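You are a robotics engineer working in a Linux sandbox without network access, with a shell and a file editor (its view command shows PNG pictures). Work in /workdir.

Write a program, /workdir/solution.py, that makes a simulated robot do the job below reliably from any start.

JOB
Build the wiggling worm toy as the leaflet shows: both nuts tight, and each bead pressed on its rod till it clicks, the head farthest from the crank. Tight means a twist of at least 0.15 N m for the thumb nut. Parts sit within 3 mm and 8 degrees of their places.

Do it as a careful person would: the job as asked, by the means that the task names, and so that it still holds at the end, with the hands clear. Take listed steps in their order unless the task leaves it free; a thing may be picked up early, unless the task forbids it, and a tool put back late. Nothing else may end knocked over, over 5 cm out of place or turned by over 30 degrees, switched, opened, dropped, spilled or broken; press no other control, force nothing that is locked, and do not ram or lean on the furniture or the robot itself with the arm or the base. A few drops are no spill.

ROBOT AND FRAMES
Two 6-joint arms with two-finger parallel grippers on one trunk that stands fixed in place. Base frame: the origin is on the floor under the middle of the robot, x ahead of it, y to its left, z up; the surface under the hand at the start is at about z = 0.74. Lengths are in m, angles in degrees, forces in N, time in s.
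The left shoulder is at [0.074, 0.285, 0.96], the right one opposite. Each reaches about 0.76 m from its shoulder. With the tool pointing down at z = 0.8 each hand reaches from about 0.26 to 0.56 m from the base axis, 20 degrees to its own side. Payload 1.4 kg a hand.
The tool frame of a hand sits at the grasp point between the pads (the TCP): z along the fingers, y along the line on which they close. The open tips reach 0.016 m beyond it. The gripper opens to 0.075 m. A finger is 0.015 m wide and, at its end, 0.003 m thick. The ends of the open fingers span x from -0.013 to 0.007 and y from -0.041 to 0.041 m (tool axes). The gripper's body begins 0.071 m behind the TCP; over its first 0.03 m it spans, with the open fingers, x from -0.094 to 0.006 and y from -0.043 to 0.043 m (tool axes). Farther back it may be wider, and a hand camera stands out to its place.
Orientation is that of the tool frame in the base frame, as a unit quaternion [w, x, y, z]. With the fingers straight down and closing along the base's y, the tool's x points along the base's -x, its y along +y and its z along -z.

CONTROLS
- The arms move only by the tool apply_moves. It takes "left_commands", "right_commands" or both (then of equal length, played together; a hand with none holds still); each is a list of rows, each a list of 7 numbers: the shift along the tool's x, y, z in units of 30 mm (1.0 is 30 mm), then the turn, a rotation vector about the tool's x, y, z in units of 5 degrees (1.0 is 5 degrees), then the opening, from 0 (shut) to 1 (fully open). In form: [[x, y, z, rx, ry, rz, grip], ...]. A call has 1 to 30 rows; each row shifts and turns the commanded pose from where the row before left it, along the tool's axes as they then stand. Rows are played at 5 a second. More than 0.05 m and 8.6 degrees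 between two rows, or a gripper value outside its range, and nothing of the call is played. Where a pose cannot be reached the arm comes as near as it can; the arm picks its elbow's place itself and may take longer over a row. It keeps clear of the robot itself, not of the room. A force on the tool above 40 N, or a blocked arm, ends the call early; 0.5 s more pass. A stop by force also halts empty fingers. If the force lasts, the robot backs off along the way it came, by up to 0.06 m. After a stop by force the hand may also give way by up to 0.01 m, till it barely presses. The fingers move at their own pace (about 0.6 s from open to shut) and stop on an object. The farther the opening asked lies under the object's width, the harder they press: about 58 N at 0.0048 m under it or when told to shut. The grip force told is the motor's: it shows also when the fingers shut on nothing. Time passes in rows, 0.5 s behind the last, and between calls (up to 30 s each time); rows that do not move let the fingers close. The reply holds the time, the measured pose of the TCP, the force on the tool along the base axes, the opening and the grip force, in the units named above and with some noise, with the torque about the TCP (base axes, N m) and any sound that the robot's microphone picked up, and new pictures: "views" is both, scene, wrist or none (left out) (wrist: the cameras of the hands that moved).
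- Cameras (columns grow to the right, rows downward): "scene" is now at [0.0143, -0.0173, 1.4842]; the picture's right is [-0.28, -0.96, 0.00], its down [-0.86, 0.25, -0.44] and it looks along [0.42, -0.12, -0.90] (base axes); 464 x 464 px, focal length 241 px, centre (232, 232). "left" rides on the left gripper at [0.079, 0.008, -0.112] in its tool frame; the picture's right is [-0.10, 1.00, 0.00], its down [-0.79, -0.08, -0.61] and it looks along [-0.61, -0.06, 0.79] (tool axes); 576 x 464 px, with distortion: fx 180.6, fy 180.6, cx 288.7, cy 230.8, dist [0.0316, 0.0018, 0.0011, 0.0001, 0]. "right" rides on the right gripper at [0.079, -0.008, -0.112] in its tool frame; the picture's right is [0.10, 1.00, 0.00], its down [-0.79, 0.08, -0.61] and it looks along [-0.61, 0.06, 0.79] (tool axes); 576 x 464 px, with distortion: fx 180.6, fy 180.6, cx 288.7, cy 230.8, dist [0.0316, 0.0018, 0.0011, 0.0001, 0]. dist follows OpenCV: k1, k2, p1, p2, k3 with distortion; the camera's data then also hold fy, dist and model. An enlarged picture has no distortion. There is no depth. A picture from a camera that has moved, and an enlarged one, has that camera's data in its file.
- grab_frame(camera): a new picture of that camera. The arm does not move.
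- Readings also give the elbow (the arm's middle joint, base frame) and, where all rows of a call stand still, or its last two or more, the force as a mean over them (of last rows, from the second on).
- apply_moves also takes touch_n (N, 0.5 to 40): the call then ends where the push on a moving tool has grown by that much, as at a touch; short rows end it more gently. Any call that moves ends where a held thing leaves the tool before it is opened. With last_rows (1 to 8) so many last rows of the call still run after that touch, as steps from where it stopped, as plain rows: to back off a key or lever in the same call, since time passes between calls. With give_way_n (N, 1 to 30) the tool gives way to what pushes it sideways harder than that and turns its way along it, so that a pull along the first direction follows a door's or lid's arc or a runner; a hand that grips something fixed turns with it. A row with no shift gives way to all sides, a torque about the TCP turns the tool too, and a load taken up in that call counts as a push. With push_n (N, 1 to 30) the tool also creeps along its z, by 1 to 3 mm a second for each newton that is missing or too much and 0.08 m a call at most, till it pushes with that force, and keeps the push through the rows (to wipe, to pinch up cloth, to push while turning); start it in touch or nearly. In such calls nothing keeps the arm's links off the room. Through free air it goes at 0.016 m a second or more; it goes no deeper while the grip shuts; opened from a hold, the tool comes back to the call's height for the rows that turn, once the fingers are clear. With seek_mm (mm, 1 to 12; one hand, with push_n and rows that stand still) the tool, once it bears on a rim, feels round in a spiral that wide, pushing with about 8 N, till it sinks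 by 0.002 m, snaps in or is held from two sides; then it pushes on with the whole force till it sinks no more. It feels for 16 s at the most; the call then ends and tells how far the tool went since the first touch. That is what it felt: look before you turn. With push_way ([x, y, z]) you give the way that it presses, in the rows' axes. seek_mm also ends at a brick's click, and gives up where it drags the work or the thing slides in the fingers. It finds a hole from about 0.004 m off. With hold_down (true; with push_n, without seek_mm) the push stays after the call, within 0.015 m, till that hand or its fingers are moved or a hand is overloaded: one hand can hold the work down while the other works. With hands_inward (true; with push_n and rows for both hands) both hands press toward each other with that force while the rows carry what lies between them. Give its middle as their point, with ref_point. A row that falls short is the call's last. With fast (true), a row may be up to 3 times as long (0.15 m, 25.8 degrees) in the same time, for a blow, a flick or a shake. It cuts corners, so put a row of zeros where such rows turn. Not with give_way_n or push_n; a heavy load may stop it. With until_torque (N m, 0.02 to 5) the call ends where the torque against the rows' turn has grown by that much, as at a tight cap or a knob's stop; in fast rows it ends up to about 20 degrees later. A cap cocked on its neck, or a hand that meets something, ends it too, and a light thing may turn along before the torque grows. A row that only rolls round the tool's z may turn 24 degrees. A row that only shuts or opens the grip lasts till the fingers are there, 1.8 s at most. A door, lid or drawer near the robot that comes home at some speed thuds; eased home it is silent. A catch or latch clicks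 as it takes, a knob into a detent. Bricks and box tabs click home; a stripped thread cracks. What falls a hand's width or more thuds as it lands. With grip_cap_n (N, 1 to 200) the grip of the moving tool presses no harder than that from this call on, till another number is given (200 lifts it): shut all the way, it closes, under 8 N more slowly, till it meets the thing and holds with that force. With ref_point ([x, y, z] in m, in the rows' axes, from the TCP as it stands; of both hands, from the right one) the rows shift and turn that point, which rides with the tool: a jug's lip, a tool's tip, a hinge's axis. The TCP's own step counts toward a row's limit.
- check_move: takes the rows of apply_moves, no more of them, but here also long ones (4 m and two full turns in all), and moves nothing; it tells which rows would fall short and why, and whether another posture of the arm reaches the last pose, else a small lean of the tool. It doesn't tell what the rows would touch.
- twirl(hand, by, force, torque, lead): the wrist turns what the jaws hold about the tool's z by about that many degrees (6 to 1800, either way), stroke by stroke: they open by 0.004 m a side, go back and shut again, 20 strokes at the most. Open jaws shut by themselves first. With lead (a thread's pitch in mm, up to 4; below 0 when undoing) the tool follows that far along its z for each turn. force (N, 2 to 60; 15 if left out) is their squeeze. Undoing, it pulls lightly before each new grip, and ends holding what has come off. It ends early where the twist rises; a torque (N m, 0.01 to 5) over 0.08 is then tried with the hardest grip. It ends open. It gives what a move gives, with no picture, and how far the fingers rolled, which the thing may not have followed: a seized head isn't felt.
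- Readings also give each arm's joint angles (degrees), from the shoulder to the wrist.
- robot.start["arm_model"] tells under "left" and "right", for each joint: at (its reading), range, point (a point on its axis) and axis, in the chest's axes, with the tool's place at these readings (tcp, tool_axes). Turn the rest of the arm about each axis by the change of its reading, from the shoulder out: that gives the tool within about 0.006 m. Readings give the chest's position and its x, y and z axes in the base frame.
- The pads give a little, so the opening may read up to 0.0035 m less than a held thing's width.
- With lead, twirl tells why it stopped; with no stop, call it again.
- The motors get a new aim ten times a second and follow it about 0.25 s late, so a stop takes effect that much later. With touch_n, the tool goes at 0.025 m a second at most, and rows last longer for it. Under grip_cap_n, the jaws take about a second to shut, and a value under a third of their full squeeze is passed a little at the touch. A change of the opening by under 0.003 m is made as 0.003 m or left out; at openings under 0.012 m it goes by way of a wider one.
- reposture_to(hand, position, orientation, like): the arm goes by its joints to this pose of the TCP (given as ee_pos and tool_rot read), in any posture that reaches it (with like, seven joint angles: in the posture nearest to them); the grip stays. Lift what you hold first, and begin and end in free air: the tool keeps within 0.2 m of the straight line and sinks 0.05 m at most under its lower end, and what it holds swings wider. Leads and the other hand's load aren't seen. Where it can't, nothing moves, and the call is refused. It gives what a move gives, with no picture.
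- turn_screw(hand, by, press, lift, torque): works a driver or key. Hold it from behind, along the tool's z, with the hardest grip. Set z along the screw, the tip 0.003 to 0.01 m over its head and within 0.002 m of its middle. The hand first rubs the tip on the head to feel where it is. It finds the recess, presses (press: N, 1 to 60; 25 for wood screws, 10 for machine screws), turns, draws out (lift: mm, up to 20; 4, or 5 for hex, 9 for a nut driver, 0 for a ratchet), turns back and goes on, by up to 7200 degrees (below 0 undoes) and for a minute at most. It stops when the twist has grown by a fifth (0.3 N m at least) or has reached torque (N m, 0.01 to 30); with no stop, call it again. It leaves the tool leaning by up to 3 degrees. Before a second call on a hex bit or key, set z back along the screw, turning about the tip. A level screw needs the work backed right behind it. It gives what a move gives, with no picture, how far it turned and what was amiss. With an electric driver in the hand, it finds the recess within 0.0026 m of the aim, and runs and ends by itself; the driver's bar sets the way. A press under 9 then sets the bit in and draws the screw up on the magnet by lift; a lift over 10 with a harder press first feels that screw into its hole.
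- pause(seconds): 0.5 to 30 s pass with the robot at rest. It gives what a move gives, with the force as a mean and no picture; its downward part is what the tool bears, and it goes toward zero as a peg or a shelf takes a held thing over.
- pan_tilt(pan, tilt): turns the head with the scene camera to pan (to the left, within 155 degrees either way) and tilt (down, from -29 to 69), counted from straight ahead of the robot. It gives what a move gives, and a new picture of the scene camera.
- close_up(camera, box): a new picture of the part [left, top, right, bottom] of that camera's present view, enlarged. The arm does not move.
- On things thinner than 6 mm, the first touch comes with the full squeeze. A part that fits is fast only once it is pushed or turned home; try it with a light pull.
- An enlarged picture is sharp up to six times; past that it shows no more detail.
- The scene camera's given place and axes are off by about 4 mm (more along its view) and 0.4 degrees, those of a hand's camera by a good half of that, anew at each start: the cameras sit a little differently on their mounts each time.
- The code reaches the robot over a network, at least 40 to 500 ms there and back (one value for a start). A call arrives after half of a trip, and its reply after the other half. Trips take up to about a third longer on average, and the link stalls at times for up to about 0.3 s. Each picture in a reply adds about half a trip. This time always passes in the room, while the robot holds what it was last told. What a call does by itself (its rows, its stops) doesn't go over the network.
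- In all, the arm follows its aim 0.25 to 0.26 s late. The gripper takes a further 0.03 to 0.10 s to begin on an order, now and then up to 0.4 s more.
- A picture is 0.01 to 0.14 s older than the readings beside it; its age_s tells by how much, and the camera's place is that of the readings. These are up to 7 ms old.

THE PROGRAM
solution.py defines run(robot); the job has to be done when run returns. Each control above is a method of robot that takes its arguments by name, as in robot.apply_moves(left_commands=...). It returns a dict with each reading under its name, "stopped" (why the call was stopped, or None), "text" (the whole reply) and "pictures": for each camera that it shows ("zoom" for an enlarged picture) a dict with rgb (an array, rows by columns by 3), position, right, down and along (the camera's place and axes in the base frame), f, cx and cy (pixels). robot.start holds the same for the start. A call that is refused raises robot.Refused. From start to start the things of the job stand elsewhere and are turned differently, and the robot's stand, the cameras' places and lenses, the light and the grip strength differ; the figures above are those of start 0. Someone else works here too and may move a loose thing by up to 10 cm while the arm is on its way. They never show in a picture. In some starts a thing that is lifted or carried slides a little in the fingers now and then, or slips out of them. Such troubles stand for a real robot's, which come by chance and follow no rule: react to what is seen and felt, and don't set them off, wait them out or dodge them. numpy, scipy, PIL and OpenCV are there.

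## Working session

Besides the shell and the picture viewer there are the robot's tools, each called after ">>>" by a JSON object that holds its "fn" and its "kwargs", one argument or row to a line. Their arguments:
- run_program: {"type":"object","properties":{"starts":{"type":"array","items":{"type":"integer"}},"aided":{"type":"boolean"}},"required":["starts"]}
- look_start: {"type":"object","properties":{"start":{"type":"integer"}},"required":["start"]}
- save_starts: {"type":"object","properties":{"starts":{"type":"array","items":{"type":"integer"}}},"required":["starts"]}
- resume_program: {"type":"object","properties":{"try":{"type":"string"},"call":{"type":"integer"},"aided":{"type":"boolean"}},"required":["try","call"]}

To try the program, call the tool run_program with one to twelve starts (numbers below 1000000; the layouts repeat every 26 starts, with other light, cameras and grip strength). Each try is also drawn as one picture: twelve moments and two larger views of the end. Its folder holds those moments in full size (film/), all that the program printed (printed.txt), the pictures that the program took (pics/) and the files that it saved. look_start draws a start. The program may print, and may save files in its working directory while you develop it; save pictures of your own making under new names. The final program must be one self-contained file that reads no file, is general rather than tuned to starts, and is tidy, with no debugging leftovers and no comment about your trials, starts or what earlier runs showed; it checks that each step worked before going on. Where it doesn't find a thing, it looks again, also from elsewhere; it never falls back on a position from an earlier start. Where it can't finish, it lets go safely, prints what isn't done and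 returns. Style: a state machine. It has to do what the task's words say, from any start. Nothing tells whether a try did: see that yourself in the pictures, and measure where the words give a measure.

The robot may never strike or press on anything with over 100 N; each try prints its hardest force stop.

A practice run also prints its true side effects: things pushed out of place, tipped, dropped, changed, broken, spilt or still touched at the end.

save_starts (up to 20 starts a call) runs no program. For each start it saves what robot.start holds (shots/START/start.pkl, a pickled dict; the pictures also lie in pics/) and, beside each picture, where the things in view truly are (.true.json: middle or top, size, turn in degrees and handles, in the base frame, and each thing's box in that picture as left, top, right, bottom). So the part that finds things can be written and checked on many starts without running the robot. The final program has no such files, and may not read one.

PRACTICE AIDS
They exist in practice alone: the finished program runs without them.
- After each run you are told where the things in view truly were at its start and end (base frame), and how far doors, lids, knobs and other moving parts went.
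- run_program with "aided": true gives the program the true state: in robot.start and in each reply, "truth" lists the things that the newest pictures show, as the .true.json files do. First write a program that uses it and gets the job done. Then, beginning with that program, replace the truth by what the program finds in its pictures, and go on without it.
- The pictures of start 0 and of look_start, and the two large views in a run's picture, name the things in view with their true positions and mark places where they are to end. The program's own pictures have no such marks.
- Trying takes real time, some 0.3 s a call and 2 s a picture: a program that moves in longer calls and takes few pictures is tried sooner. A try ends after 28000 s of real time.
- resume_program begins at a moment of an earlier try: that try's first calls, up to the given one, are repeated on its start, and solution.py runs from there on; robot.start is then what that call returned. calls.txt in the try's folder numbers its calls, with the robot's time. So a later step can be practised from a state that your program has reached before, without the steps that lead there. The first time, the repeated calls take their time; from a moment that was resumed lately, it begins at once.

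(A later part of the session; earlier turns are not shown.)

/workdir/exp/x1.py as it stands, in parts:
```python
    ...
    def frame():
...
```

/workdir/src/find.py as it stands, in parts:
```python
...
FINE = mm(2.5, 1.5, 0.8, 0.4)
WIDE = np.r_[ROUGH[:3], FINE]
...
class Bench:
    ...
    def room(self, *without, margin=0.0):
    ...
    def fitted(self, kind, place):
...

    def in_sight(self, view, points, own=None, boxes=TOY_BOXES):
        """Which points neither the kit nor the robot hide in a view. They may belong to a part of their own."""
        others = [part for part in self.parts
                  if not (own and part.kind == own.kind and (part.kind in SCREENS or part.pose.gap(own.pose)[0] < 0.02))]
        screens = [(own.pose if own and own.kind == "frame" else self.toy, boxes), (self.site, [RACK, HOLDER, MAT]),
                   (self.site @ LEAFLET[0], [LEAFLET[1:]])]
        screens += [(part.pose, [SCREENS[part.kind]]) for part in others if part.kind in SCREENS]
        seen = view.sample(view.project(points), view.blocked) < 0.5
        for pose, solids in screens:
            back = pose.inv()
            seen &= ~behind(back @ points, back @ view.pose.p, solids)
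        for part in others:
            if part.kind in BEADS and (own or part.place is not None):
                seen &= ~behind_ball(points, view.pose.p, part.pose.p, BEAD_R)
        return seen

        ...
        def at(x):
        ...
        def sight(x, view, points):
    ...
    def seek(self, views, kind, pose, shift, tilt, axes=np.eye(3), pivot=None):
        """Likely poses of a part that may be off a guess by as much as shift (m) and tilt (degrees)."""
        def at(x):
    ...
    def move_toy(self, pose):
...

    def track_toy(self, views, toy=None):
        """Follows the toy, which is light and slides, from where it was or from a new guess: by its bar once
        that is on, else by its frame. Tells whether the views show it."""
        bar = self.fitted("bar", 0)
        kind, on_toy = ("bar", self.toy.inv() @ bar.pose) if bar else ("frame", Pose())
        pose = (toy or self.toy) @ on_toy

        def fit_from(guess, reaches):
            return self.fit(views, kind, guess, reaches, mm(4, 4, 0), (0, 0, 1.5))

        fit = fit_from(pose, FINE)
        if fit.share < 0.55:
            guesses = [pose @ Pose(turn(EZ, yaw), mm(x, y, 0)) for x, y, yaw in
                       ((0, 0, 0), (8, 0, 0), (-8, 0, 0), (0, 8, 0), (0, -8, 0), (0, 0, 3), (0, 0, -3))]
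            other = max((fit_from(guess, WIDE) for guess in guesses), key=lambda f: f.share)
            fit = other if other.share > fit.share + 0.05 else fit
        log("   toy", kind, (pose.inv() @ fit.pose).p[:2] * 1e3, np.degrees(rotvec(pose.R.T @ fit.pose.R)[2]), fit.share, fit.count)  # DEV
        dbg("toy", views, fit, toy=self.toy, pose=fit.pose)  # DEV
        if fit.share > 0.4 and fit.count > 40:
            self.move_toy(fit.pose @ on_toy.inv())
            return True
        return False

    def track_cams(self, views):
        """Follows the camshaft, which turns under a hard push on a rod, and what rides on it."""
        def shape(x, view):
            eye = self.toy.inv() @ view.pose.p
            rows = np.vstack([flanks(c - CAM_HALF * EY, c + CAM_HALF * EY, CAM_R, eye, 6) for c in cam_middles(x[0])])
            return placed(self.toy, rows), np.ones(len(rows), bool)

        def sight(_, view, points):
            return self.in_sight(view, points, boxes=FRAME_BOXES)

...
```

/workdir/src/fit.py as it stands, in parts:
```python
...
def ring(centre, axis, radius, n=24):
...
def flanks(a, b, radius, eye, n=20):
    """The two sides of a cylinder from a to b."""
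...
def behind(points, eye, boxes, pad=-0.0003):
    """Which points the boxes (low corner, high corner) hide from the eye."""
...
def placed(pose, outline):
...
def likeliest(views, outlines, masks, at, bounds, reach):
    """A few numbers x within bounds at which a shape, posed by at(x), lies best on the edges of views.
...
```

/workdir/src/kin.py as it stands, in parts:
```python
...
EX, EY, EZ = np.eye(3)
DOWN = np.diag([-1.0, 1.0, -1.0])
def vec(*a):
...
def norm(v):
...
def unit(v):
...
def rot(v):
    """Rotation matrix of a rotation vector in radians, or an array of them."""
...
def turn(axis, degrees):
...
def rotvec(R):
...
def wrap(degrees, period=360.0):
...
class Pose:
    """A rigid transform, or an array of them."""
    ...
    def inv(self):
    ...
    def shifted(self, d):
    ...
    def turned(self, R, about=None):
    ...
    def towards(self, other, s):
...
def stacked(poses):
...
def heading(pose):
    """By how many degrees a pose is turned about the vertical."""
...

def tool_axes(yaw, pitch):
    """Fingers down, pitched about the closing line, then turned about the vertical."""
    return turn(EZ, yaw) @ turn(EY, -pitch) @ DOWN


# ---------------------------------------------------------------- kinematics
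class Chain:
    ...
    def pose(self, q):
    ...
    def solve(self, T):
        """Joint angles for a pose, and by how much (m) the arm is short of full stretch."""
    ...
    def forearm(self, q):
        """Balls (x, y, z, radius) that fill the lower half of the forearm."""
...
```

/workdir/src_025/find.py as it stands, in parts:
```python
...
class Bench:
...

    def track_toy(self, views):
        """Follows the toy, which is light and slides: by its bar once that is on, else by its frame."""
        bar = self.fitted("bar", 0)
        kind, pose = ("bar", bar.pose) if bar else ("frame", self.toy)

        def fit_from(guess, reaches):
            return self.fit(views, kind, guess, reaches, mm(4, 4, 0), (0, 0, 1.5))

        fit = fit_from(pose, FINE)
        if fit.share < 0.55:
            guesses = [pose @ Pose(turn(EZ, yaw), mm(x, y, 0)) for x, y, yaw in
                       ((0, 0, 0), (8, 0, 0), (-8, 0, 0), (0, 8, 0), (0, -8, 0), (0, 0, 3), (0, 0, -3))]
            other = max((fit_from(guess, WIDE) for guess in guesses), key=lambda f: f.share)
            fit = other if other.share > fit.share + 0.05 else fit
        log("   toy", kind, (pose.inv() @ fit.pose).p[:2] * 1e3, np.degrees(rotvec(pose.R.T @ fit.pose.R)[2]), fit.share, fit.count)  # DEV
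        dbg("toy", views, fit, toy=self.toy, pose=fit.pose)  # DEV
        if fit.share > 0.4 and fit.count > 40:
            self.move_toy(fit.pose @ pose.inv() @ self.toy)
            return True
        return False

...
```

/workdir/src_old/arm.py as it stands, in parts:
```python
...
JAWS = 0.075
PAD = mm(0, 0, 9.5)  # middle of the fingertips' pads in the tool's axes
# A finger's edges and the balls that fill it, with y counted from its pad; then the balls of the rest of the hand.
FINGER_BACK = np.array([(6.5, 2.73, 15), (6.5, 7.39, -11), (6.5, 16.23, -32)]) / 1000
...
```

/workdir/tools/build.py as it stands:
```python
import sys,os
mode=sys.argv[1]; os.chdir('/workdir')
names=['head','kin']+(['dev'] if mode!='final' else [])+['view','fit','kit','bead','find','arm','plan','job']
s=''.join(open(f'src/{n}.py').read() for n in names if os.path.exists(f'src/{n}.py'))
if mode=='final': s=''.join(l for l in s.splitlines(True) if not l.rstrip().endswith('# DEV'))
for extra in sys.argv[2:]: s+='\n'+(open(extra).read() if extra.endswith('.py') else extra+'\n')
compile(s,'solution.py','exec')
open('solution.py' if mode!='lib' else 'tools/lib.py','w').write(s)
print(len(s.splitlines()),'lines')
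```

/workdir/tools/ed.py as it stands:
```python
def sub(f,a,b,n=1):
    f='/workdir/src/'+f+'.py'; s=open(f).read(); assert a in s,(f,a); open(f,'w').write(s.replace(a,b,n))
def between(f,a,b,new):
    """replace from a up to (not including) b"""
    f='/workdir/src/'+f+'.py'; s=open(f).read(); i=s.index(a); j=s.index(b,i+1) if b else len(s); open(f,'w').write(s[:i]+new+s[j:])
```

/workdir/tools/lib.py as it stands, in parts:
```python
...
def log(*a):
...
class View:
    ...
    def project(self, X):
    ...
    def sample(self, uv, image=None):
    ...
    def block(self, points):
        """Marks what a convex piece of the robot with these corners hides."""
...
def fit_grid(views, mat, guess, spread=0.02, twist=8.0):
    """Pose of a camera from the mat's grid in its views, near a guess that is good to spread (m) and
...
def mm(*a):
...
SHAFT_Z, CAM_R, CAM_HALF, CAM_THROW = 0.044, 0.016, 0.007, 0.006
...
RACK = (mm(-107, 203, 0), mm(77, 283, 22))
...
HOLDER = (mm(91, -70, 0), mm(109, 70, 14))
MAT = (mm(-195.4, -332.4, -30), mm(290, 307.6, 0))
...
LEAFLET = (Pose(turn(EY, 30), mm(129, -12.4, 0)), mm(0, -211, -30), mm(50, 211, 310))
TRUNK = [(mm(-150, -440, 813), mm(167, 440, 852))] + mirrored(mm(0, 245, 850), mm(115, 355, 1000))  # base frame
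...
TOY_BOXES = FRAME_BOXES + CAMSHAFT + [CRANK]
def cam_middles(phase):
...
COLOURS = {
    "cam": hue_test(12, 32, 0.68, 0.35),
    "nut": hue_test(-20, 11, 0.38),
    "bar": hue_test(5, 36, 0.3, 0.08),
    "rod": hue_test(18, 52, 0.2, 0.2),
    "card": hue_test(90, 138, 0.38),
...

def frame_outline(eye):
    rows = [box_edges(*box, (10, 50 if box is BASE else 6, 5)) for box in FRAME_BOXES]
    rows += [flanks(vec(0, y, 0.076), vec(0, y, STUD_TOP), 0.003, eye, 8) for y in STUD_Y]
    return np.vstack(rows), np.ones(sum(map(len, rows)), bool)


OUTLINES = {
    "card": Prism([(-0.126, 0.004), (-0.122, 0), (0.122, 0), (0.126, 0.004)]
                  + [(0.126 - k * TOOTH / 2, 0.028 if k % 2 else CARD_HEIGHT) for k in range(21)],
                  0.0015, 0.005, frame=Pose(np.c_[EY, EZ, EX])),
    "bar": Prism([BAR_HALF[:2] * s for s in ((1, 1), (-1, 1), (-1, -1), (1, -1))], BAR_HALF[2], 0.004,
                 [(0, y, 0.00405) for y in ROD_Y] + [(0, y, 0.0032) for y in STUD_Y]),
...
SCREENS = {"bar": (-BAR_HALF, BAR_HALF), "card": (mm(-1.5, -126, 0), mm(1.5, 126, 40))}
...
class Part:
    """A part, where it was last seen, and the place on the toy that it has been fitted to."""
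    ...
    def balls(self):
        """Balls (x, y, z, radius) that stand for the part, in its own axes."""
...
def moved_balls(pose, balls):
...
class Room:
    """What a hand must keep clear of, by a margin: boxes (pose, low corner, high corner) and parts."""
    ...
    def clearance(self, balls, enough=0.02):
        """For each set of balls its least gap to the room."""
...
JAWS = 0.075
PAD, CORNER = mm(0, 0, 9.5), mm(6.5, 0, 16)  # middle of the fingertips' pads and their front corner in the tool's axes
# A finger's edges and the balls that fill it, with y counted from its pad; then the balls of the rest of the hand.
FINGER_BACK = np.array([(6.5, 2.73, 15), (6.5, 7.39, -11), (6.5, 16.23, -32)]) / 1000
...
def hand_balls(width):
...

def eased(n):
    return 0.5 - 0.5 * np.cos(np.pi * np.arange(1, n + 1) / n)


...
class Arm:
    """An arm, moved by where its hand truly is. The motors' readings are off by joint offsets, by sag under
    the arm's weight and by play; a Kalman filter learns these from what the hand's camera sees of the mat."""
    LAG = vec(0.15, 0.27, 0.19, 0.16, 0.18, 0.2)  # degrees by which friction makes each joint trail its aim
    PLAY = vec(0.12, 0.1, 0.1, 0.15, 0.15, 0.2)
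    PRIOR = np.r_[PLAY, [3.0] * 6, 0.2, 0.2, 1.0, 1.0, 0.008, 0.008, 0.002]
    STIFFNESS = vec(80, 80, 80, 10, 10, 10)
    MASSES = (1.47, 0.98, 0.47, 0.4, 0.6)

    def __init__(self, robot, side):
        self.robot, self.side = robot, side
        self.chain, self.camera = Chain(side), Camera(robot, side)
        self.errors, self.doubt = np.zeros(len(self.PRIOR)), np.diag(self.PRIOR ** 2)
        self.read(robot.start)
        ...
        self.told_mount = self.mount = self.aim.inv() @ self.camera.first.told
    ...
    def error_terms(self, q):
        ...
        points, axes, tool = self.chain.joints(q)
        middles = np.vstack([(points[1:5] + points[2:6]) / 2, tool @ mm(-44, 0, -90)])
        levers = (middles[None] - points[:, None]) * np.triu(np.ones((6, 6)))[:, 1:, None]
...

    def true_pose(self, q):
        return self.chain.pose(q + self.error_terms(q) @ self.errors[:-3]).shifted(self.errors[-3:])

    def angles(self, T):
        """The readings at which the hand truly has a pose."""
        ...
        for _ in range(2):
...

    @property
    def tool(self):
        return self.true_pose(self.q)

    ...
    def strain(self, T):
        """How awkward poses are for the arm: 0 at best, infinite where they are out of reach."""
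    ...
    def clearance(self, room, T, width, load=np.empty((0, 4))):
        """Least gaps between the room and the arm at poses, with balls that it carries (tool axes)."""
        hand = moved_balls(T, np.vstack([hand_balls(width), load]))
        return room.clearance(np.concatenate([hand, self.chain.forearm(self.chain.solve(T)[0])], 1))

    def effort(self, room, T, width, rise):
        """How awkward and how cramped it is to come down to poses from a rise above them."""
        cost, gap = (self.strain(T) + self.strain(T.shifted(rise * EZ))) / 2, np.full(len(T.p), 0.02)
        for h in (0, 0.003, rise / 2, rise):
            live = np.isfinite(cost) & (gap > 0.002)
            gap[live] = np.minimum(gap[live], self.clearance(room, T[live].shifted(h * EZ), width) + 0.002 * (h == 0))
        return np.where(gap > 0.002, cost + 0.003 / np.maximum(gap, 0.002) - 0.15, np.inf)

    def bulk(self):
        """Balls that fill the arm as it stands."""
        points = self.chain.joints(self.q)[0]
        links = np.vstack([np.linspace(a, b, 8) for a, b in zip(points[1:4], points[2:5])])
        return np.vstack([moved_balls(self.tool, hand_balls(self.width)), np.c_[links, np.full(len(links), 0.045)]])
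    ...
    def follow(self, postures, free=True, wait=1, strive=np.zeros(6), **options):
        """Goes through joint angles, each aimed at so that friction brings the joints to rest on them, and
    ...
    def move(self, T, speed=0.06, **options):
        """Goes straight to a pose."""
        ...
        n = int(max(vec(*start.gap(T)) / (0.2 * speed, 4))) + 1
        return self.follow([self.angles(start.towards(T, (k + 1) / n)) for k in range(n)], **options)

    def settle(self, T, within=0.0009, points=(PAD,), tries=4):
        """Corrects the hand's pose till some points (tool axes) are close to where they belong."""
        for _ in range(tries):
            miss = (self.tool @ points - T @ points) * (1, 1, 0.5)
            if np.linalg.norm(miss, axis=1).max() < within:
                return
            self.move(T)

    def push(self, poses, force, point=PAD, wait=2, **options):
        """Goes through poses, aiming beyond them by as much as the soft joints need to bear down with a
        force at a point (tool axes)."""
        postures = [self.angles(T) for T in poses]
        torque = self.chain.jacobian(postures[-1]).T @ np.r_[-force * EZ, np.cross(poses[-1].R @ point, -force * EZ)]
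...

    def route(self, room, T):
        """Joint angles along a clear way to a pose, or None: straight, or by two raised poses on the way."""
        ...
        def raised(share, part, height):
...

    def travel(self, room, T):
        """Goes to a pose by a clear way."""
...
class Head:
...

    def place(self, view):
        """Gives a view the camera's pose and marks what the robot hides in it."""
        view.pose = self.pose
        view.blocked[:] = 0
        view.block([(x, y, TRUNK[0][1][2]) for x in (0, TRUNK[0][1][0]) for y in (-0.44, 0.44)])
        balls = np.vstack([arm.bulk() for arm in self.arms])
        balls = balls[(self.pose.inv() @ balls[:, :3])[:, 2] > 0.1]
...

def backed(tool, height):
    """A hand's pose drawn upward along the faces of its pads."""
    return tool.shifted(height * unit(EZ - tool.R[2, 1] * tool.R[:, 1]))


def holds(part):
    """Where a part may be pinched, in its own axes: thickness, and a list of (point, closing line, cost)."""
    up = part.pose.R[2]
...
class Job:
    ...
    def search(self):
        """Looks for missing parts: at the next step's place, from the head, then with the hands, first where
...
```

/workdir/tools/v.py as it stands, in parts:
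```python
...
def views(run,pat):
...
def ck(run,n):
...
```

```bash
cd /workdir/tools; cat > e1.py <<'EOF'
from ed import *
between('find','''        outlines = [rows[seen] for rows, seen in''','''    def move_toy''','''        outlines, masks = [], [COLOURS.get(kind, COLOURS["bar"])(view) for view in views]
        for view in views:
            rows, seen = OUTLINES[kind](pose.inv() @ view.pose.p)
            rows = rows[seen & self.in_sight(view, pose @ rows[:, :3], Part(kind, pose))]
            outlines.append(rows[::1 + len(rows) // 200])
        return at(likeliest(views, outlines, masks, at, np.r_[shift, np.radians(tilt)], max(shift) / 12))

''')
EOF
python3 e1.py && cd .. && python3 tools/build.py lib && cd tools && cat > t.py <<'EOF'
from v import *
import time,os,re
lib.log=lambda *a:None
rng=np.random.default_rng(1)
def bench_at(run,n):
    c=[int(os.path.basename(f)[:-4]) for f in glob.glob(f'/workdir/runs/{run}/ck/*.pkl')]
    return ck(run,max(k for k in c if k<=n)).bench
res=[]
for run in ['027_start65','027_start73','027_start66','027_start54','027_start52','027_start69']:
    F=sorted(glob.glob(f'/workdir/runs/{run}/dbg/*_toy.pkl'))
    for f in F[1:12:4]+F[12::len(F)//12+1]:
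        name=os.path.basename(f)[:-4]; V,e=views(run,name); b=bench_at(run,int(name[:4]))
        kind='bar' if e['pose'].p[2]>.8 else 'frame'
        on=Pose(None,(0,0,.083*(kind=='bar')))
        b.move_toy(e['toy'])
        ref=b.fit(V,kind,e['pose'],FINE,mm(4,4,0),(0,0,1.5))
        d=np.r_[rng.uniform(-.04,.04,2),0]; yaw=rng.uniform(-20,20)
        g=b.toy.turned(turn(EZ,yaw)).shifted(d)
        out=[];bad=[]
        for VV in (V[-1:],V):
            b.move_toy(g)
            P=b.seek(VV,'frame',g,mm(50,50,0),(0,0,25))
            b.move_toy(P[0])
            fit=b.fit(V,kind,P[0]@on,WIDE,mm(4,4,0),(0,0,1.5))
            out+=[(P[0].p-ref.pose.p)[:2]*1e3,(fit.pose.p-ref.pose.p)[:2]*1e3,round(fit.share,2)]
            bad.append(norm(out[-2])>1)
        res.append(bad)
        if any(bad): print(run[-2:],name,kind,len(V),round(ref.share,2),*out)
print(len(res),np.sum(res,0))
EOF
python3 t.py
```

```text
2352 lines
65 1375_toy bar 2 0.64 [-1.29  0.83] [-1.14 -0.14] 0.64 [-1.37  0.86] [-1.14 -0.14] 0.64
73 0205_toy bar 2 0.78 [19.72  5.02] [22.42  6.7 ] 0.12 [-0.39  0.83] [ 0. -0.] 0.79
66 0546_toy bar 2 0.79 [6.24 0.84] [5.89 0.22] 0.24 [-0.36  0.57] [-0.  0.] 0.79
54 0499_toy bar 2 0.85 [12.18  2.3 ] [14.23  1.84] 0.17 [0.95 0.6 ] [-0. -0.] 0.85
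54 0856_toy bar 2 0.6 [6.6  2.49] [ 7.25 -0.87] 0.19 [-0.37  1.13] [-0.    0.01] 0.6
52 0261_toy bar 1 0.92 [ 8.23 -0.88] [4.01 0.02] 0.29 [ 8.23 -0.88] [4.01 0.02] 0.29
52 0798_toy bar 2 0.61 [ 38.21 -28.39] [ 40.79 -31.51] 0.09 [-0.17  0.32] [-0.  0.] 0.61
84 [7 2]
```

```bash
cd /workdir; grep -H "   toy " runs/027_*/log.txt | awk '{s=$(NF-1); c=$NF; if (s<=0.5||c<=40) print}' | sed 's/runs.027_start//; s/.log.txt//' | cut -c1-90 | awk -F: '{n[$1]++; if (n[$1]<=4) print} END {for (k in n) print k, n[k]}'; grep -c "   toy " runs/027_*/log.txt | tr '\n' ' ' | sed 's/runs.027_start//g; s/.log.txt//g'; echo; grep -H "   cams " runs/027_*/log.txt | sed 's/runs.027_start//; s/.log.txt//' | awk '{print $1,$4,$5,$6}' | tr '\n' ';'; echo; python3 - <<'EOF'
import re,glob,collections,numpy as np
D=collections.defaultdict(list)
for f in glob.glob('/workdir/runs/027_*/log.txt'):
    kind=None
    for l in open(f):
        m=re.search(r"CHOOSE \[\('(\w+)'",l)
        if m: kind=m.group(1)
        if ' in hand ' in l: D[kind].append(float(l.split()[-3]))
for k,v in D.items(): print(k,len(v),np.percentile(v,[0,5,25,50,75]).round(2))
EOF
```

```text
54:[750 1204]    toy bar [-9.9 -1.8] 0.572 0.245 95
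54:[753 1204]    toy bar [-0.72 -1.02] 3.352 0.209 77
54:[758 1210]    toy bar [-0.84 -0.87] 3.334 0.211 83
54:[810 1306]    toy bar [-7.77 -1.92] 0.789 0.209 83
60:[350 510]    toy bar [-0.29 -1.59] 0.589 0.068 17
60:[352 512]    toy bar [-1.83  2.1 ] -0.191 0.043 11
60:[354 514]    toy bar [1.51 1.1 ] -0.319 0.023 6
60:[356 516]    toy bar [-0.95 -0.84] -0.775 0.023 6
65:[505 914]    toy bar [ 0.24 -3.05] -5.268 0.325 92
65:[507 917]    toy bar [0.18 1.59] 0.318 0.261 72
65:[509 920]    toy bar [ 0.3  -0.32] 0.068 0.227 63
65:[511 923]    toy bar [0.86 0.37] 0.606 0.238 66
66:[1064 1492]    toy bar [-0.1   0.15] 0.119 0.494 215
69:[743 1157]    toy bar [0.86 0.08] -0.392 0.474 182
69:[752 1165]    toy bar [-0.1   0.23] 0.011 0.481 185
69:[757 1170]    toy bar [ 0.19 -0.28] -0.015 0.446 172
69:[772 1191]    toy bar [-0.08  0.06] -0.056 0.498 221
73:[1331 1660]    toy bar [ 0.   -0.02] 0.024 0.484 265
54 5
60 11
65 6
66 1
69 67
73 1
52:106 54:121 56:0 58:40 60:71 61:0 65:167 66:103 69:129 70:0 73:144 77:29 
52:[764 2.135 0.917 66;52:[813 1.947 0.875 77;52:[864 1.997 0.833 80;52:[881 1.006 0.865 83;54:[751 -53.734 0.236 17;65:[820 -3.566 0.595 50;65:[875 -3.819 0.564 44;65:[928 -11.857 0.589 53;65:[979 -10.316 0.644 58;65:[1065 -5.036 0.514 38;65:[1117 -0.761 0.577 45;65:[1169 -4.385 0.656 59;65:[1310 0.751 0.708 51;66:[751 0.959 0.823 79;66:[799 2.651 0.793 65;66:[1087 0.992 0.833 80;69:[980 0.79 0.55 33;69:[1028 20.75 0.479 35;73:[828 2.696 0.426 29;73:[876 0.04 0.5 44;73:[926 -1.165 0.589 53;73:[1034 -0.217 0.511 46;73:[1132 0.637 0.478 32;73:[1178 -0.456 0.644 58;73:[1229 -0.052 0.589 53;73:[1282 2.667 0.491 26;
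card 82 [0.13 0.15 0.45 0.64 0.77]
bar 24 [0.64 0.72 0.86 0.88 0.9 ]
nut 44 [0.73 0.78 0.87 0.92 0.95]
rod 146 [0.61 0.7  0.79 0.85 0.89]
grey 153 [0.26 0.71 0.82 0.88 0.92]
blue 26 [0.66 0.7  0.78 0.85 0.91]
head 11 [0.65 0.66 0.71 0.87 0.89]
```

```bash
cd /workdir/tools; cat >> v.py <<'EOF'
def bench_at(run,n):
    c=[int(os.path.basename(f)[:-4]) for f in glob.glob(f'/workdir/runs/{run}/ck/*.pkl')]
    return ck(run,max(k for k in c if k<=n)).bench
EOF
cat > t.py <<'EOF'
from v import *
for run,ns in [('69',(743,757,980)),('60',(350,356)),('54',(750,758,810)),('65',(507,))]:
  run='027_start'+run
  for n in ns:
    V,e=views(run,f'{n:04d}_toy'); b=bench_at(run,n); b.move_toy(e['toy']); on=Pose(None,(0,0,.083))
    out=[]
    for k in (.25,1):
        P=b.seek(V,'frame',b.toy,k*mm(60,60,0),(0,0,28*k))
        for p in P:
            fit=b.fit(V,'bar',p@on,WIDE,mm(4,4,0),(0,0,1.5)); out+=[(fit.pose.p-b.toy.p)[:2]*1e3,round(heading(b.toy.inv()@fit.pose),1),round(fit.share,2)]
    print(run,n,*out)
EOF
python3 t.py; cd ..; python3 tools/show.py 027_start69 0757_toy 0980_toy c=2 s=1
```

```text
027_start69 743 [0.85 0.01] -0.4 0.48 [0.85 0.01] -0.4 0.48 [0.85 0.01] -0.4 0.48 [0.85 0.01] -0.4 0.48
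027_start69 757 [ 0.17 -0.28] 0.0 0.46 [ 0.17 -0.29] 0.0 0.45 [ 0.17 -0.29] -0.0 0.45 [ 0.17 -0.3 ] -0.0 0.45
027_start69 980 [-0.94  0.07] -0.5 0.38 [-0.94  0.07] -0.5 0.38 [-0.94  0.06] -0.5 0.37 [-0.94  0.07] -0.5 0.38
027_start60 350 [-10.78  -3.94] -7.7 0.18 [-10.77  -3.92] -7.7 0.17 [-13.68 -28.68] -7.9 0.14 [-17.99  -3.4 ] -11.8 0.27
027_start60 356 [-9.7   9.09] -7.4 0.03 [-8.73 11.76] -7.2 0.03 [-56.05   6.35] -20.3 0.96 [-56.05   6.35] -20.3 0.96
027_start54 750 [-11.77  -2.44] 3.4 0.6 [-11.77  -2.44] 3.4 0.6 [-11.77  -2.44] 3.4 0.6 [-11.77  -2.44] 3.4 0.6
027_start54 758 [-11.7   -2.57] 3.3 0.6 [-11.7   -2.55] 3.3 0.6 [-11.7   -2.57] 3.3 0.6 [-11.7   -2.56] 3.3 0.6
027_start54 810 [-11.86  -2.4 ] 3.4 0.6 [-11.86  -2.4 ] 3.4 0.6 [-11.86  -2.4 ] 3.4 0.6 [-11.86  -2.4 ] 3.4 0.59
027_start65 507 [18.41 -1.96] -7.4 0.89 [18.41 -1.96] -7.4 0.89 [18.41 -1.96] -7.4 0.89 [18.42 -1.96] -7.4 0.89
4
```

View /workdir/v/a.png

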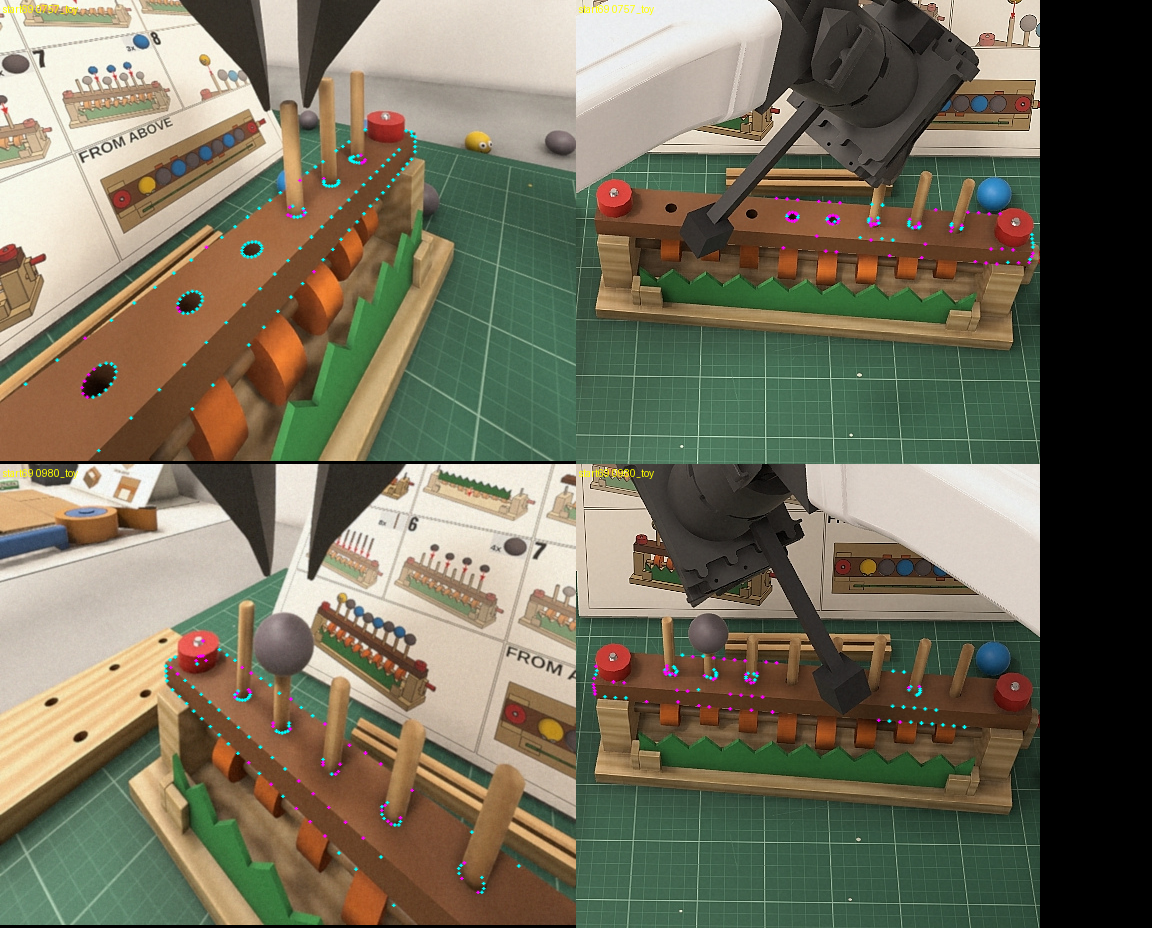

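```bash
cd /workdir/tools; cat > e1.py <<'EOF'
from ed import *
# ---- kin
between('kin','''def tool_axes(yaw, pitch):''','''# ---------------------------------------------------------------- kinematics''','''def tool_axes(yaw, pitch, lean=0.0):
    """Fingers down, pitched about the closing line, leaned across it, then turned about the vertical."""
    return turn(EZ, yaw) @ turn(EX, lean) @ turn(EY, -pitch) @ DOWN


def combinations(*choices):
    return np.reshape(np.meshgrid(*choices), (len(choices), -1))


''')
# ---- arm
sub('arm','''PAD, CORNER = mm(0, 0, 9.5), mm(6.5, 0, 16)  # middle of the fingertips' pads and their front corner in the tool's axes
''','''PAD = mm(0, 0, 9.5)  # middle of the fingertips' pads in the tool's axes
''')
sub('arm','MASSES = (1.47,','MASSES = vec(1.47,')
between('arm','''        middles = np.vstack([(points[1:5]''','''    def true_pose''','''        middles = np.concatenate([(points[..., 1:5, :] + points[..., 2:, :]) / 2, tool @ [mm(-44, 0, -90)]], -2)
        moment = self.MASSES @ ((middles[..., None, :, :] - points[..., None, :]) * np.triu(np.ones((6, 6)))[:, 1:, None])
        torque = 9.81 * (axes[..., 1] * moment[..., 0] - axes[..., 0] * moment[..., 1])
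        each = np.broadcast_to(np.eye(6), torque.shape + (6,))
        return np.concatenate([each, each, (each * torque[..., None])[..., 1:5]], -1)

''')
sub('arm','''    @property
    def tool(self):''','''    def shift_base(self, shift):
        self.errors[6] += self.chain.sign * heading(shift)
        self.errors[-3:] = shift @ (self.chain.base + self.errors[-3:]) - self.chain.base

    @property
    def tool(self):''')
sub('arm','''def eased(n):''','''def backed(tool, height):
    """A hand's pose drawn upward along the faces of its pads."""
    way = EZ - tool.R[..., 2:, 1] * tool.R[..., 1]
    return tool.shifted(height * way / (np.linalg.norm(way, axis=-1, keepdims=True) + 1e-9))


def eased(n):''')
between('arm','''        """Least gaps between the room and the arm''','''    def bulk''','''        """Least gaps between the room and the arm at poses, with balls that it carries (tool axes).
        The robot keeps off its own trunk by where it reads the hand to be."""
        q, hand = self.angles(T), hand_balls(width)
        arm = np.concatenate([moved_balls(T, np.vstack([hand, load])), self.chain.forearm(self.chain.solve(T)[0])], 1)
        return np.minimum(room.clearance(arm), Room().clearance(moved_balls(self.chain.pose(q), hand)))

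    def effort(self, room, T, width, rise):
        """How awkward and how cramped it is to come down to poses from a rise above them."""
        cost, gap = (self.strain(T) + self.strain(backed(T, rise))) / 2, np.full(len(T.p), 0.02)
        for h in (0, 0.003, rise / 2, rise):
            live = np.isfinite(cost) & (gap > 0.002)
            if live.any():
                gap[live] = np.minimum(gap[live], self.clearance(room, backed(T[live], h), width) + 0.002 * (h == 0))
        return np.where(gap > 0.002, cost + 0.003 / np.maximum(gap, 0.002) - 0.15, np.inf)

''')
sub('arm','''        return self.follow([self.angles(start.towards(T, (k + 1) / n)) for k in range(n)], **options)''',
'''        return self.follow(self.angles(stacked(start.towards(T, (k + 1) / n) for k in range(n))), **options)''')
between('arm','''        """Corrects the hand's pose till''','''    def push''','''        """Corrects the hand's pose till some points (tool axes) are close to where they belong.
        Tells whether nothing was in the way."""
        before = np.inf
        for k in range(tries + 1):
            miss = np.linalg.norm((self.tool @ points - T @ points) * (1, 1, 0.5), axis=1).max()
            if miss < within or miss > max(0.003, 0.7 * before) or k == tries:
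                return miss < 0.003
            before = miss
            self.move(T)

''')
between('arm','''    def route(self, room, T):''','''    def travel''','''    def raised(self, q, height, part=1.0):
        """A posture with the hand lifted part of the way to a height, and drawn in as far as that needs."""
        low = self.true_pose(q)
        high, inward = low.shifted(part * max(height - low.p[2], 0) * EZ), unit((self.chain.base - low.p) * (1, 1, 0))
        near = stacked(high.shifted(d * inward) for d in np.arange(0, 0.2, 0.005))
        reached = np.isfinite(self.strain(near))
        return self.angles(near[np.argmax(reached)] if reached.any() else low)

    def ways_to(self, T):
        """Chains of postures that lead to a pose, each with the margin that it should keep: first straight or
        raised ones, then those in which the joints take turns."""
        first, last, lower = self.q, self.angles(T), min(self.tool.p[2], T.p[2])
        parts, slants = (0.33, 0.67, 1), ((0, 0), (0.25, 0), (0, 0.25), (0.25, 0.25))
        for margin, height, (up, down) in itertools.product((0.009, 0.003), lower + np.arange(0, 0.3, 0.025), slants):
            yield margin, ([first] + [self.raised(first + up * t * (last - first), height, t) for t in parts]
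                           + [self.raised(last + down * t * (first - last), height, t) for t in parts[::-1]] + [last])
        for k, draw in enumerate(np.random.default_rng(0).uniform(0, 1, (300, 9))):
            middle = self.raised(first + draw[:6] * (last - first) + 30 * draw[6] * vec(0, 1, -1, 0, 0, 0), lower + 0.3 * draw[7])
            above = [self.raised(q, self.true_pose(q).p[2] + 0.06 * draw[8]) for q in (first, last)]
            yield 0.009 - 2e-5 * k, [first, above[0], middle, above[1], last]

    def route(self, room, T):
        """Joint angles along a clear way to a pose, or None."""
        width = self.width if self.held else max(self.width, self.opening)
        load = moved_balls(self.in_hand, self.held.balls()) if self.held else np.empty((0, 4))
        ends = stacked([self.tool, T])
        at_ends = self.clearance(room, ends, width, load) - 0.0015
        for margin, stops in self.ways_to(T):
            dense = np.vstack([np.linspace(a, b, 2 + int(norm(b - a) / 10)) for a, b in zip(stops, stops[1:])])
            poses = list(self.chain.pose(dense))
            rows = np.cumsum([0] + [max(vec(*a.gap(b)) / (0.024, 5.2)) + 1e-6 for a, b in zip(poses, poses[1:])])

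            def along(parts):
                return np.array([np.interp(parts * rows[-1], rows, column) for column in dense.T]).T

            way = self.true_pose(along(np.linspace(0, 1, int(3 * rows[-1]) + 3)))
            need = np.min(at_ends + 0.1 * np.linalg.norm(way.p[:, None] - ends.p, axis=2), 1, initial=margin)
            if np.all(self.clearance(room, way, width, load) > need):
                return along(eased(int(rows[-1]) + 3))
        return None

''')
sub('arm','''    def place(self, view):
        """Gives a view the camera's pose and marks what the robot hides in it."""''','''    def follow_mat(self, view):
        """All places are reckoned from the mat: where a view shows that it has slid, the robot counts as moved."""
        mat = self.arms[0].mat
        found = fit_grid([view], mat, self.pose, 0.008, 1.0)
        if found is None:
            return
        (pose, info), ways = found, np.c_[np.eye(6, 2), np.r_[np.cross(EZ, self.pose.p - mat.p), EZ]]
        seen = np.r_[pose.p - self.pose.p, rotvec(pose.R @ self.pose.R.T)]
        x, y, yaw = np.linalg.solve(ways.T @ info @ ways, ways.T @ info @ seen)
        if 0.0007 < np.hypot(x, y) + 0.15 * abs(yaw) < 0.025:
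            log("   MAT", x * 1e3, y * 1e3, np.degrees(yaw), vec(*fit_grid.last))  # DEV
            shift = Pose().turned(rot(yaw * EZ), mat.p).shifted(vec(x, y, 0))
            view.pose = self.pose = shift @ self.pose
            for arm in self.arms:
                arm.shift_base(shift)

    def place(self, view):
        """Gives a view the camera's pose and marks what the arms hide in it."""''')
sub('arm','''        view.block([(x, y, TRUNK[0][1][2]) for x in (0, TRUNK[0][1][0]) for y in (-0.44, 0.44)])
''','')
# ---- find
between('find','''    def in_sight(self''','''        seen = view.sample(view.project(points), view.blocked)''','''    def screens(self, parts, toy=None, boxes=TOY_BOXES):
        """The large things that can hide something: pairs of a pose and boxes."""
        return ([(toy or self.toy, boxes), (self.site, [RACK, HOLDER, MAT]), (self.site @ LEAFLET[0], [LEAFLET[1:]]),
                 (Pose(), TRUNK[:1])] + [(part.pose, [SCREENS[part.kind]]) for part in parts if part.kind in SCREENS])

    def hidden_share(self, point, eyes, own=None):
        """What share of a small patch round a point is hidden from each of many eyes."""
        screens = [(pose.inv(), pose.inv() @ eyes, boxes) for pose, boxes in self.screens(set(self.parts) - {own})]
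        return np.mean([np.any([behind(places, back @ corner, boxes) for back, places, boxes in screens], 0)
                        for corner in ring(point + 0.004 * EZ, EZ, 0.013, 4)[:, :3]], 0)

    def in_sight(self, view, points, own=None, boxes=TOY_BOXES):
        """Which points neither the kit nor the robot hide in a view. They may belong to a part of their own."""
        others = [part for part in self.parts
                  if not (own and part.kind == own.kind and (part.kind in SCREENS or part.pose.gap(own.pose)[0] < 0.02))]
        screens = self.screens(others, own.pose if own and own.kind == "frame" else None, boxes)
''')
between('find','''    def track_toy(self''','''        log("   toy", kind''','''    def track_toy(self, views):
        """Follows the toy, which is light and slides: by its bar once that is on, else by its frame.
        Tells whether the views show it."""
        bar = self.fitted("bar", 0)
        kind, on_toy = ("bar", self.toy.inv() @ bar.pose) if bar else ("frame", Pose())
        pose = self.toy @ on_toy  # DEV

        def fit_from(toy, reaches):
            return self.fit(views, kind, toy @ on_toy, reaches, mm(4, 4, 0), (0, 0, 1.5))

        fit = fit_from(self.toy, FINE)
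        for span in (15, 40, 80):
            if fit.share < (0.56 if span == 15 else 0.45):
                guesses = [self.toy, *self.seek(views, "frame", self.toy, mm(span, span, 0), (0, 0, 0.4 * span))]
                other = max((fit_from(guess, WIDE) for guess in guesses), key=lambda f: f.share)
                fit = other if other.share > fit.share + 0.05 else fit
''')
between('find','''            eye = self.toy.inv() @ view.pose.p
            rows = np.vstack([flanks(c - CAM''','''        def sight(_, view, points):''','''            eye, middles = self.toy.inv() @ view.pose.p, cam_middles(x[0])
            outlines = [cam_outline(eye - middle) for middle in middles]
            rows = np.vstack([placed(self.toy @ Pose(None, middle), rows) for middle, (rows, _) in zip(middles, outlines)])
            return rows, np.concatenate([seen for _, seen in outlines])

''')
sub('kit','''def frame_outline(eye):''','''def cam_outline(eye):
    rims = np.vstack([ring(s * CAM_HALF * EY, EY, CAM_R, 20) for s in (-1, 1)])
    shown = np.sum((eye - rims[:, :3]) * rims[:, :3] * (1, 0, 1), 1) > 0
    return np.vstack([rims, flanks(-CAM_HALF * EY, CAM_HALF * EY, CAM_R, eye, 6)]), np.r_[shown, np.ones(12, bool)]


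def frame_outline(eye):''')
between('plan','''def backed(tool, height):''','''def holds''','')
EOF
python3 e1.py && cd .. && python3 tools/build.py lib && cd tools && cat > t.py <<'EOF'
from v import *
import time
lib.log=lambda *a:None
for run in ['027_start65','027_start73','027_start66','027_start54','027_start52']:
    F=[f for f in sorted(glob.glob(f'/workdir/runs/{run}/dbg/*_toy.pkl')) if 150<int(os.path.basename(f)[:4])<720]
    out=[]
    for f in F[::len(F)//9+1]:
        name=os.path.basename(f)[:-4]; V,e=views(run,name); b=bench_at(run,int(name[:4]))
        if e['pose'].p[2]<.8: continue
        b.move_toy(e['pose']@Pose(None,(0,0,-.083)))
        t=time.time(); fit=b.track_cams(V); t=time.time()-t; b.phase=0;g=b.track_cams(V[-1:])
        out.append(f"{len(V)}:{wrap(fit.x[0]):.0f}/{fit.share:.2f}/{fit.count}|{wrap(g.x[0]):.0f}/{g.share:.2f}")
    print(run[-2:],*out,round(t,1))
EOF
python3 t.py
```

```text
2407 lines
65 2:-1/0.53/115|-2/0.56 2:-1/0.69/172|-1/0.69 1:-1/0.60/75|-1/0.60 2:26/0.42/52|3/0.61 1:-2/0.65/81|-2/0.65 1:-1/0.63/78|-1/0.63 2:-2/0.70/89|-2/0.72 2:16/0.38/67|-5/0.62 2:-4/0.40/96|-4/0.49 0.6
73 2:-38/0.37/47|-38/0.39 1:-2/0.50/62|-2/0.50 1:1/0.48/59|1/0.48 2:7/0.42/61|-42/0.51 1:-1/0.47/58|-1/0.47 2:1/0.33/80|0/0.45 2:-1/0.51/93|32/0.49 2:-0/0.65/166|1/0.59 0.5
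66 2:-1/0.46/62|-1/0.48 1:-27/0.43/47|-27/0.43 1:-1/0.48/60|-1/0.48 2:0/0.45/68|1/0.49 1:-18/0.48/60|-18/0.48 1:0/0.52/64|0/0.52 2:0/0.44/101|-1/0.50 2:28/0.32/75|-1/0.47 2:-1/0.51/123|0/0.39 0.5
54 2:-1/0.88/118|-1/0.89 2:-1/0.60/77|-1/0.62 1:0/0.57/71|0/0.57 2:-1/0.55/103|-0/0.60 2:-2/0.47/72|-1/0.47 1:-0/0.56/70|-0/0.56 2:-2/0.46/119|-2/0.56 2:-0/0.46/88|24/0.55 2:-0/0.62/157|-0/0.69 0.5
52 2:-0/0.90/146|-1/0.89 2:0/0.60/99|-0/0.63 1:-0/0.79/96|-0/0.79 2:-1/0.61/90|0/0.69 1:-2/0.66/80|-2/0.66 1:0/0.70/85|0/0.70 2:-1/0.70/112|-0/0.67 2:-0/0.67/141|2/0.75 2:-1/0.80/186|-1/0.89 0.5
```

```bash
cd /workdir/tools; cat > e1.py <<'EOF'
from ed import *
between('kit','''def cam_outline(eye):''','''def frame_outline''','')
between('find','''            eye, middles = self.toy.inv()''','''        def sight(_, view, points):''','''            eye = self.toy.inv() @ view.pose.p
            rows = np.vstack([flanks(c - CAM_HALF * EY, c + CAM_HALF * EY, CAM_R, eye, 6) for c in cam_middles(x[0])])
            return placed(self.toy, rows), np.ones(len(rows), bool)

''')
EOF
python3 e1.py && cd .. && python3 tools/build.py lib && cd tools && python3 t.py; cd ..; grep -h -A4 "   cams" runs/027_start{65,73}/log.txt | grep -E "cams|placed" | cut -c1-70 | paste - - | head -20
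```

```text
2400 lines
65 2:-1/0.57/41|-2/0.74 2:-0/0.79/66|-1/0.88 1:-1/0.88/37|-1/0.88 2:-4/0.52/23|3/0.96 1:-2/0.88/37|-2/0.88 1:-1/0.90/38|-1/0.90 2:-1/0.82/36|-1/0.86 2:17/0.54/29|-4/0.67 2:-3/0.50/42|-4/0.47 0.2
73 2:-1/0.44/24|-1/0.57 1:-2/0.69/29|-2/0.69 1:1/0.69/29|1/0.69 2:7/0.31/16|5/0.36 1:-2/0.57/24|-2/0.57 2:0/0.30/25|0/0.60 2:-1/0.55/33|32/0.50 2:-0/0.77/69|1/0.62 0.2
66 2:-1/0.64/34|-1/0.71 1:1/0.52/22|1/0.52 1:-1/0.69/33|-1/0.69 2:0/0.83/50|1/0.83 1:-0/0.83/40|-0/0.83 1:0/0.85/41|0/0.85 2:0/0.66/60|-1/0.85 2:-0/0.54/49|-1/0.88 2:1/0.65/62|0/0.67 0.2
54 2:-1/1.00/48|-1/1.00 2:-1/1.00/42|-1/1.00 1:0/1.00/42|0/1.00 2:-1/0.93/67|-0/1.00 2:-2/0.98/53|-1/1.00 1:-0/1.00/42|-0/1.00 2:-2/0.79/71|-2/0.95 2:-0/0.83/53|0/0.92 2:-0/0.84/76|-0/0.98 0.2
52 2:-0/0.97/61|-1/0.95 2:0/0.98/63|-0/1.00 1:-0/0.98/47|-0/0.98 2:-1/0.93/53|0/0.89 1:-2/0.83/40|-2/0.83 1:-0/0.90/43|-0/0.90 2:-1/0.89/64|-1/0.90 2:-0/0.90/75|2/1.00 2:-1/0.83/80|-1/0.98 0.3
[820 1330]    cams -3.566 0.595 50 [1.]	[823 1330]    placed grey 1 [-0.55  1.99  0.36] 0.0
[875 1396]    cams -3.819 0.564 44 [1.01]	[878 1396]    placed grey 3 [1.61 0.39 0.89] 0.0
[928 1465]    cams -11.857 0.589 53 [1.13]	[931 1465]    placed grey 5 [-0.82  3.02  0.5 ] 0.0
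[979 1526]    cams -10.316 0.644 58 [1.23]	[982 1526]    placed grey 7 [-1.57 -3.84  0.35] 0.0
[1065 1637]    cams -5.036 0.514 38 [0.92]	[1068 1637]    placed blue 2 [-2.31  0.25  1.04] 0.0
[1117 1707]    cams -0.761 0.577 45 [1.5]	[1120 1707]    placed blue 4 [-1.29  0.63  0.41] 0.0
[1169 1771]    cams -4.385 0.656 59 [1.21]	[1172 1771]    placed blue 6 [0.68 2.54 0.87] 0.0
[1310 1994]    cams 0.751 0.708 51 [1.01]	[1313 1994]    placed head 0 [-0.1  -1.49  0.27] 0.0
[828 1133]    cams 2.696 0.426 29 [1.64]	[831 1133]    placed grey 1 [ 1.23 -0.39 -0.58] 0.0
[876 1176]    cams 0.04 0.5 44 [1.11]	[879 1176]    placed grey 3 [-3.44  0.21  0.74] 0.0
[926 1222]    cams -1.165 0.589 53 [1.09]	[929 1222]    placed grey 5 [1.35 0.84 0.95] 0.0
[1034 1366]    cams -0.217 0.511 46 [1.3]	[1037 1366]    placed grey 7 [-0.45 -0.34  0.42] 0.0
[1132 1452]    cams 0.637 0.478 32 [1.5]	[1135 1452]    placed blue 2 [ 1.28  0.77 -0.43] 0.0
[1178 1497]    cams -0.456 0.644 58 [0.96]	[1181 1497]    placed blue 4 [0.41 0.19 1.28] 0.0
[1229 1545]    cams -0.052 0.589 53 [1.13]	[1232 1545]    placed blue 6 [1.89 0.18 1.01] 0.0
[1282 1594]    cams 2.667 0.491 26 [1.48]	[1285 1594]    placed head 0 [3.53 2.8  0.81] 0.0
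```

```bash
cd /workdir/tools; sed -i 's/^lib.log=.*/lib.log=lambda *a:None; COLOURS["cam"]=hue_test(10,34,float(sys.argv[1]),float(sys.argv[2]))/' t.py; python3 t.py 0.68 0.15; echo; python3 t.py 0.6 0.15
```

```text
65 2:2/0.88/63|-1/0.83 2:0/0.90/76|-1/1.00 1:-1/0.95/40|-1/0.95 2:-4/0.59/26|3/1.00 1:-2/0.95/40|-2/0.95 1:-1/1.00/42|-1/1.00 2:-1/0.86/38|-1/0.90 2:-5/0.75/45|-4/0.87 2:-3/0.77/65|-0/1.00 0.2
73 2:-0/0.78/42|-0/1.00 1:-2/1.00/42|-2/1.00 1:-1/1.00/42|-1/1.00 2:-3/0.88/45|-4/0.82 1:-1/0.98/41|-1/0.98 2:-1/0.93/76|-1/0.98 2:-1/0.93/56|-2/0.97 2:-1/0.93/84|-1/1.00 0.2
66 2:-0/0.91/48|-0/1.00 1:0/0.95/40|0/0.95 1:-0/0.96/46|-0/0.96 2:0/0.93/56|1/0.95 1:-0/0.96/46|-0/0.96 1:0/0.96/46|0/0.96 2:0/0.93/85|-1/0.94 2:0/0.91/82|-1/0.95 2:-1/0.83/80|-0/0.94 0.3
54 2:-1/1.00/48|-1/1.00 2:-1/1.00/42|-1/1.00 1:0/1.00/42|0/1.00 2:-1/0.99/71|-0/1.00 2:-2/1.00/54|-1/1.00 1:-0/1.00/42|-0/1.00 2:-1/0.94/85|-2/0.95 2:-0/0.98/63|0/1.00 2:0/0.94/85|-0/1.00 0.2
52 2:-0/0.98/62|-1/0.97 2:0/1.00/64|-0/1.00 1:-0/0.98/47|-0/0.98 2:-1/0.95/54|0/0.89 1:-2/0.83/40|-2/0.83 1:-0/0.90/43|-0/0.90 2:-1/0.93/67|-1/0.94 2:-0/0.93/77|2/1.00 2:-1/0.86/83|-1/0.98 0.3

65 2:2/0.88/63|-1/0.83 2:0/0.90/76|-1/1.00 1:-1/0.95/40|-1/0.95 2:-4/0.59/26|3/1.00 1:-2/0.95/40|-2/0.95 1:-1/1.00/42|-1/1.00 2:-1/0.89/39|-1/0.90 2:-5/0.75/45|-4/0.87 2:-3/0.77/65|-0/1.00 0.2
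73 2:-0/0.78/42|-0/1.00 1:-2/1.00/42|-2/1.00 1:-1/1.00/42|-1/1.00 2:-3/0.88/45|-4/0.82 1:-1/0.98/41|-1/0.98 2:-1/0.93/76|-1/0.98 2:-1/0.93/56|-2/0.97 2:-1/0.93/84|-1/1.00 0.2
66 2:-0/0.96/51|-0/1.00 1:0/0.95/40|0/0.95 1:-0/0.96/46|-0/0.96 2:0/0.93/56|1/0.95 1:-0/0.96/46|-0/0.96 1:0/0.96/46|0/0.96 2:0/0.93/85|-1/0.94 2:0/0.91/82|-1/0.95 2:0/0.80/77|-0/0.94 0.2
54 2:-1/1.00/48|-1/1.00 2:-1/1.00/42|-1/1.00 1:0/1.00/42|0/1.00 2:-1/0.99/71|-0/1.00 2:-2/1.00/54|-1/1.00 1:-0/1.00/42|-0/1.00 2:-1/0.94/85|-2/0.95 2:-0/1.00/64|0/1.00 2:0/0.94/85|-0/1.00 0.2
52 2:-0/0.98/62|-1/0.97 2:0/1.00/64|-0/1.00 1:-0/0.98/47|-0/0.98 2:-1/0.95/54|0/0.89 1:-2/0.83/40|-2/0.83 1:-0/0.90/43|-0/0.90 2:-1/0.93/67|-1/0.94 2:-0/0.93/77|2/1.00 2:-1/0.85/82|-1/0.98 0.2
```

```bash
cd /workdir; cat > tools/twists.py <<'EOF'
import glob,re,sys
for f in sorted(glob.glob(f'/workdir/runs/{sys.argv[1]}/log.txt')):
    out=None; last=1e9
    for l in open(f):
        if 'TIGHTEN' in l: out=[f.split('/')[-2][9:]]; last=1e9
        elif out and ' twist ' in l:
            w=l.split(); i=w.index('twist'); yaw=float(w[i+1]); d=float(w[w.index('dragged')+1])
            if yaw>last: out.append('|')
            last=yaw; out.append(f'{float(w[i+2])*100:.0f}'+(f'({d:.1f})' if abs(d)>.4 else '')+(f'[{w[w.index("true")+1]}]' if len(sys.argv)>2 else ''))
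        elif out and ('CHOOSE' in l or 'TROUBLE' in l): print(*out,'OK' if 'CHOOSE' in l else 'TROUBLE'); out=None
EOF
python3 tools/twists.py '027_*'
```

```text
52 5 3 6 3 6 20 19 25 30 38 OK
52 7 5 7 4 6 4 1 11 30 26 31 28 22 21 27(0.6) 25(2.4) OK
54 5 3 5 6 16 19 25 30 39 OK
54 7 8 6 11 12 18 22 32 29 OK
60 4 7 7 15 23 28 13 13 13 17 14 15 10 18 15 14 21 17 18 26 20 18 20 23 24 25 28 24 25(0.4) 22(0.4) 29(0.4) 19(0.4) 22(0.4) 30(0.5) | 19 22 36 28 TROUBLE
60 32 24 32 34 OK
65 2 6 6 8 10 16 19 17 27 32 32(0.5) OK
65 5 4 6 6 12 10 10 19 14 10 15 15 9 14 17 30 24 23 20 17 20 30 18 23 25(0.9) 30(1.0) 25(1.0) | 29 26 30 40 OK
66 4 3 6 4 6 16 20 24 30 33 OK
66 4 4 6 6 13 26 31 23 24 22 26 36 OK
69 6 8 10 5 8 19 22 39 OK
69 22 38(0.5) 32(1.9) OK
73 0 8 6 8 5 13 26 24 20 12 20 28 31 33 OK
73 4 8 8 13 14 23 27 32 34 OK
77 6 4 10 5 23 23 29 35 OK
```

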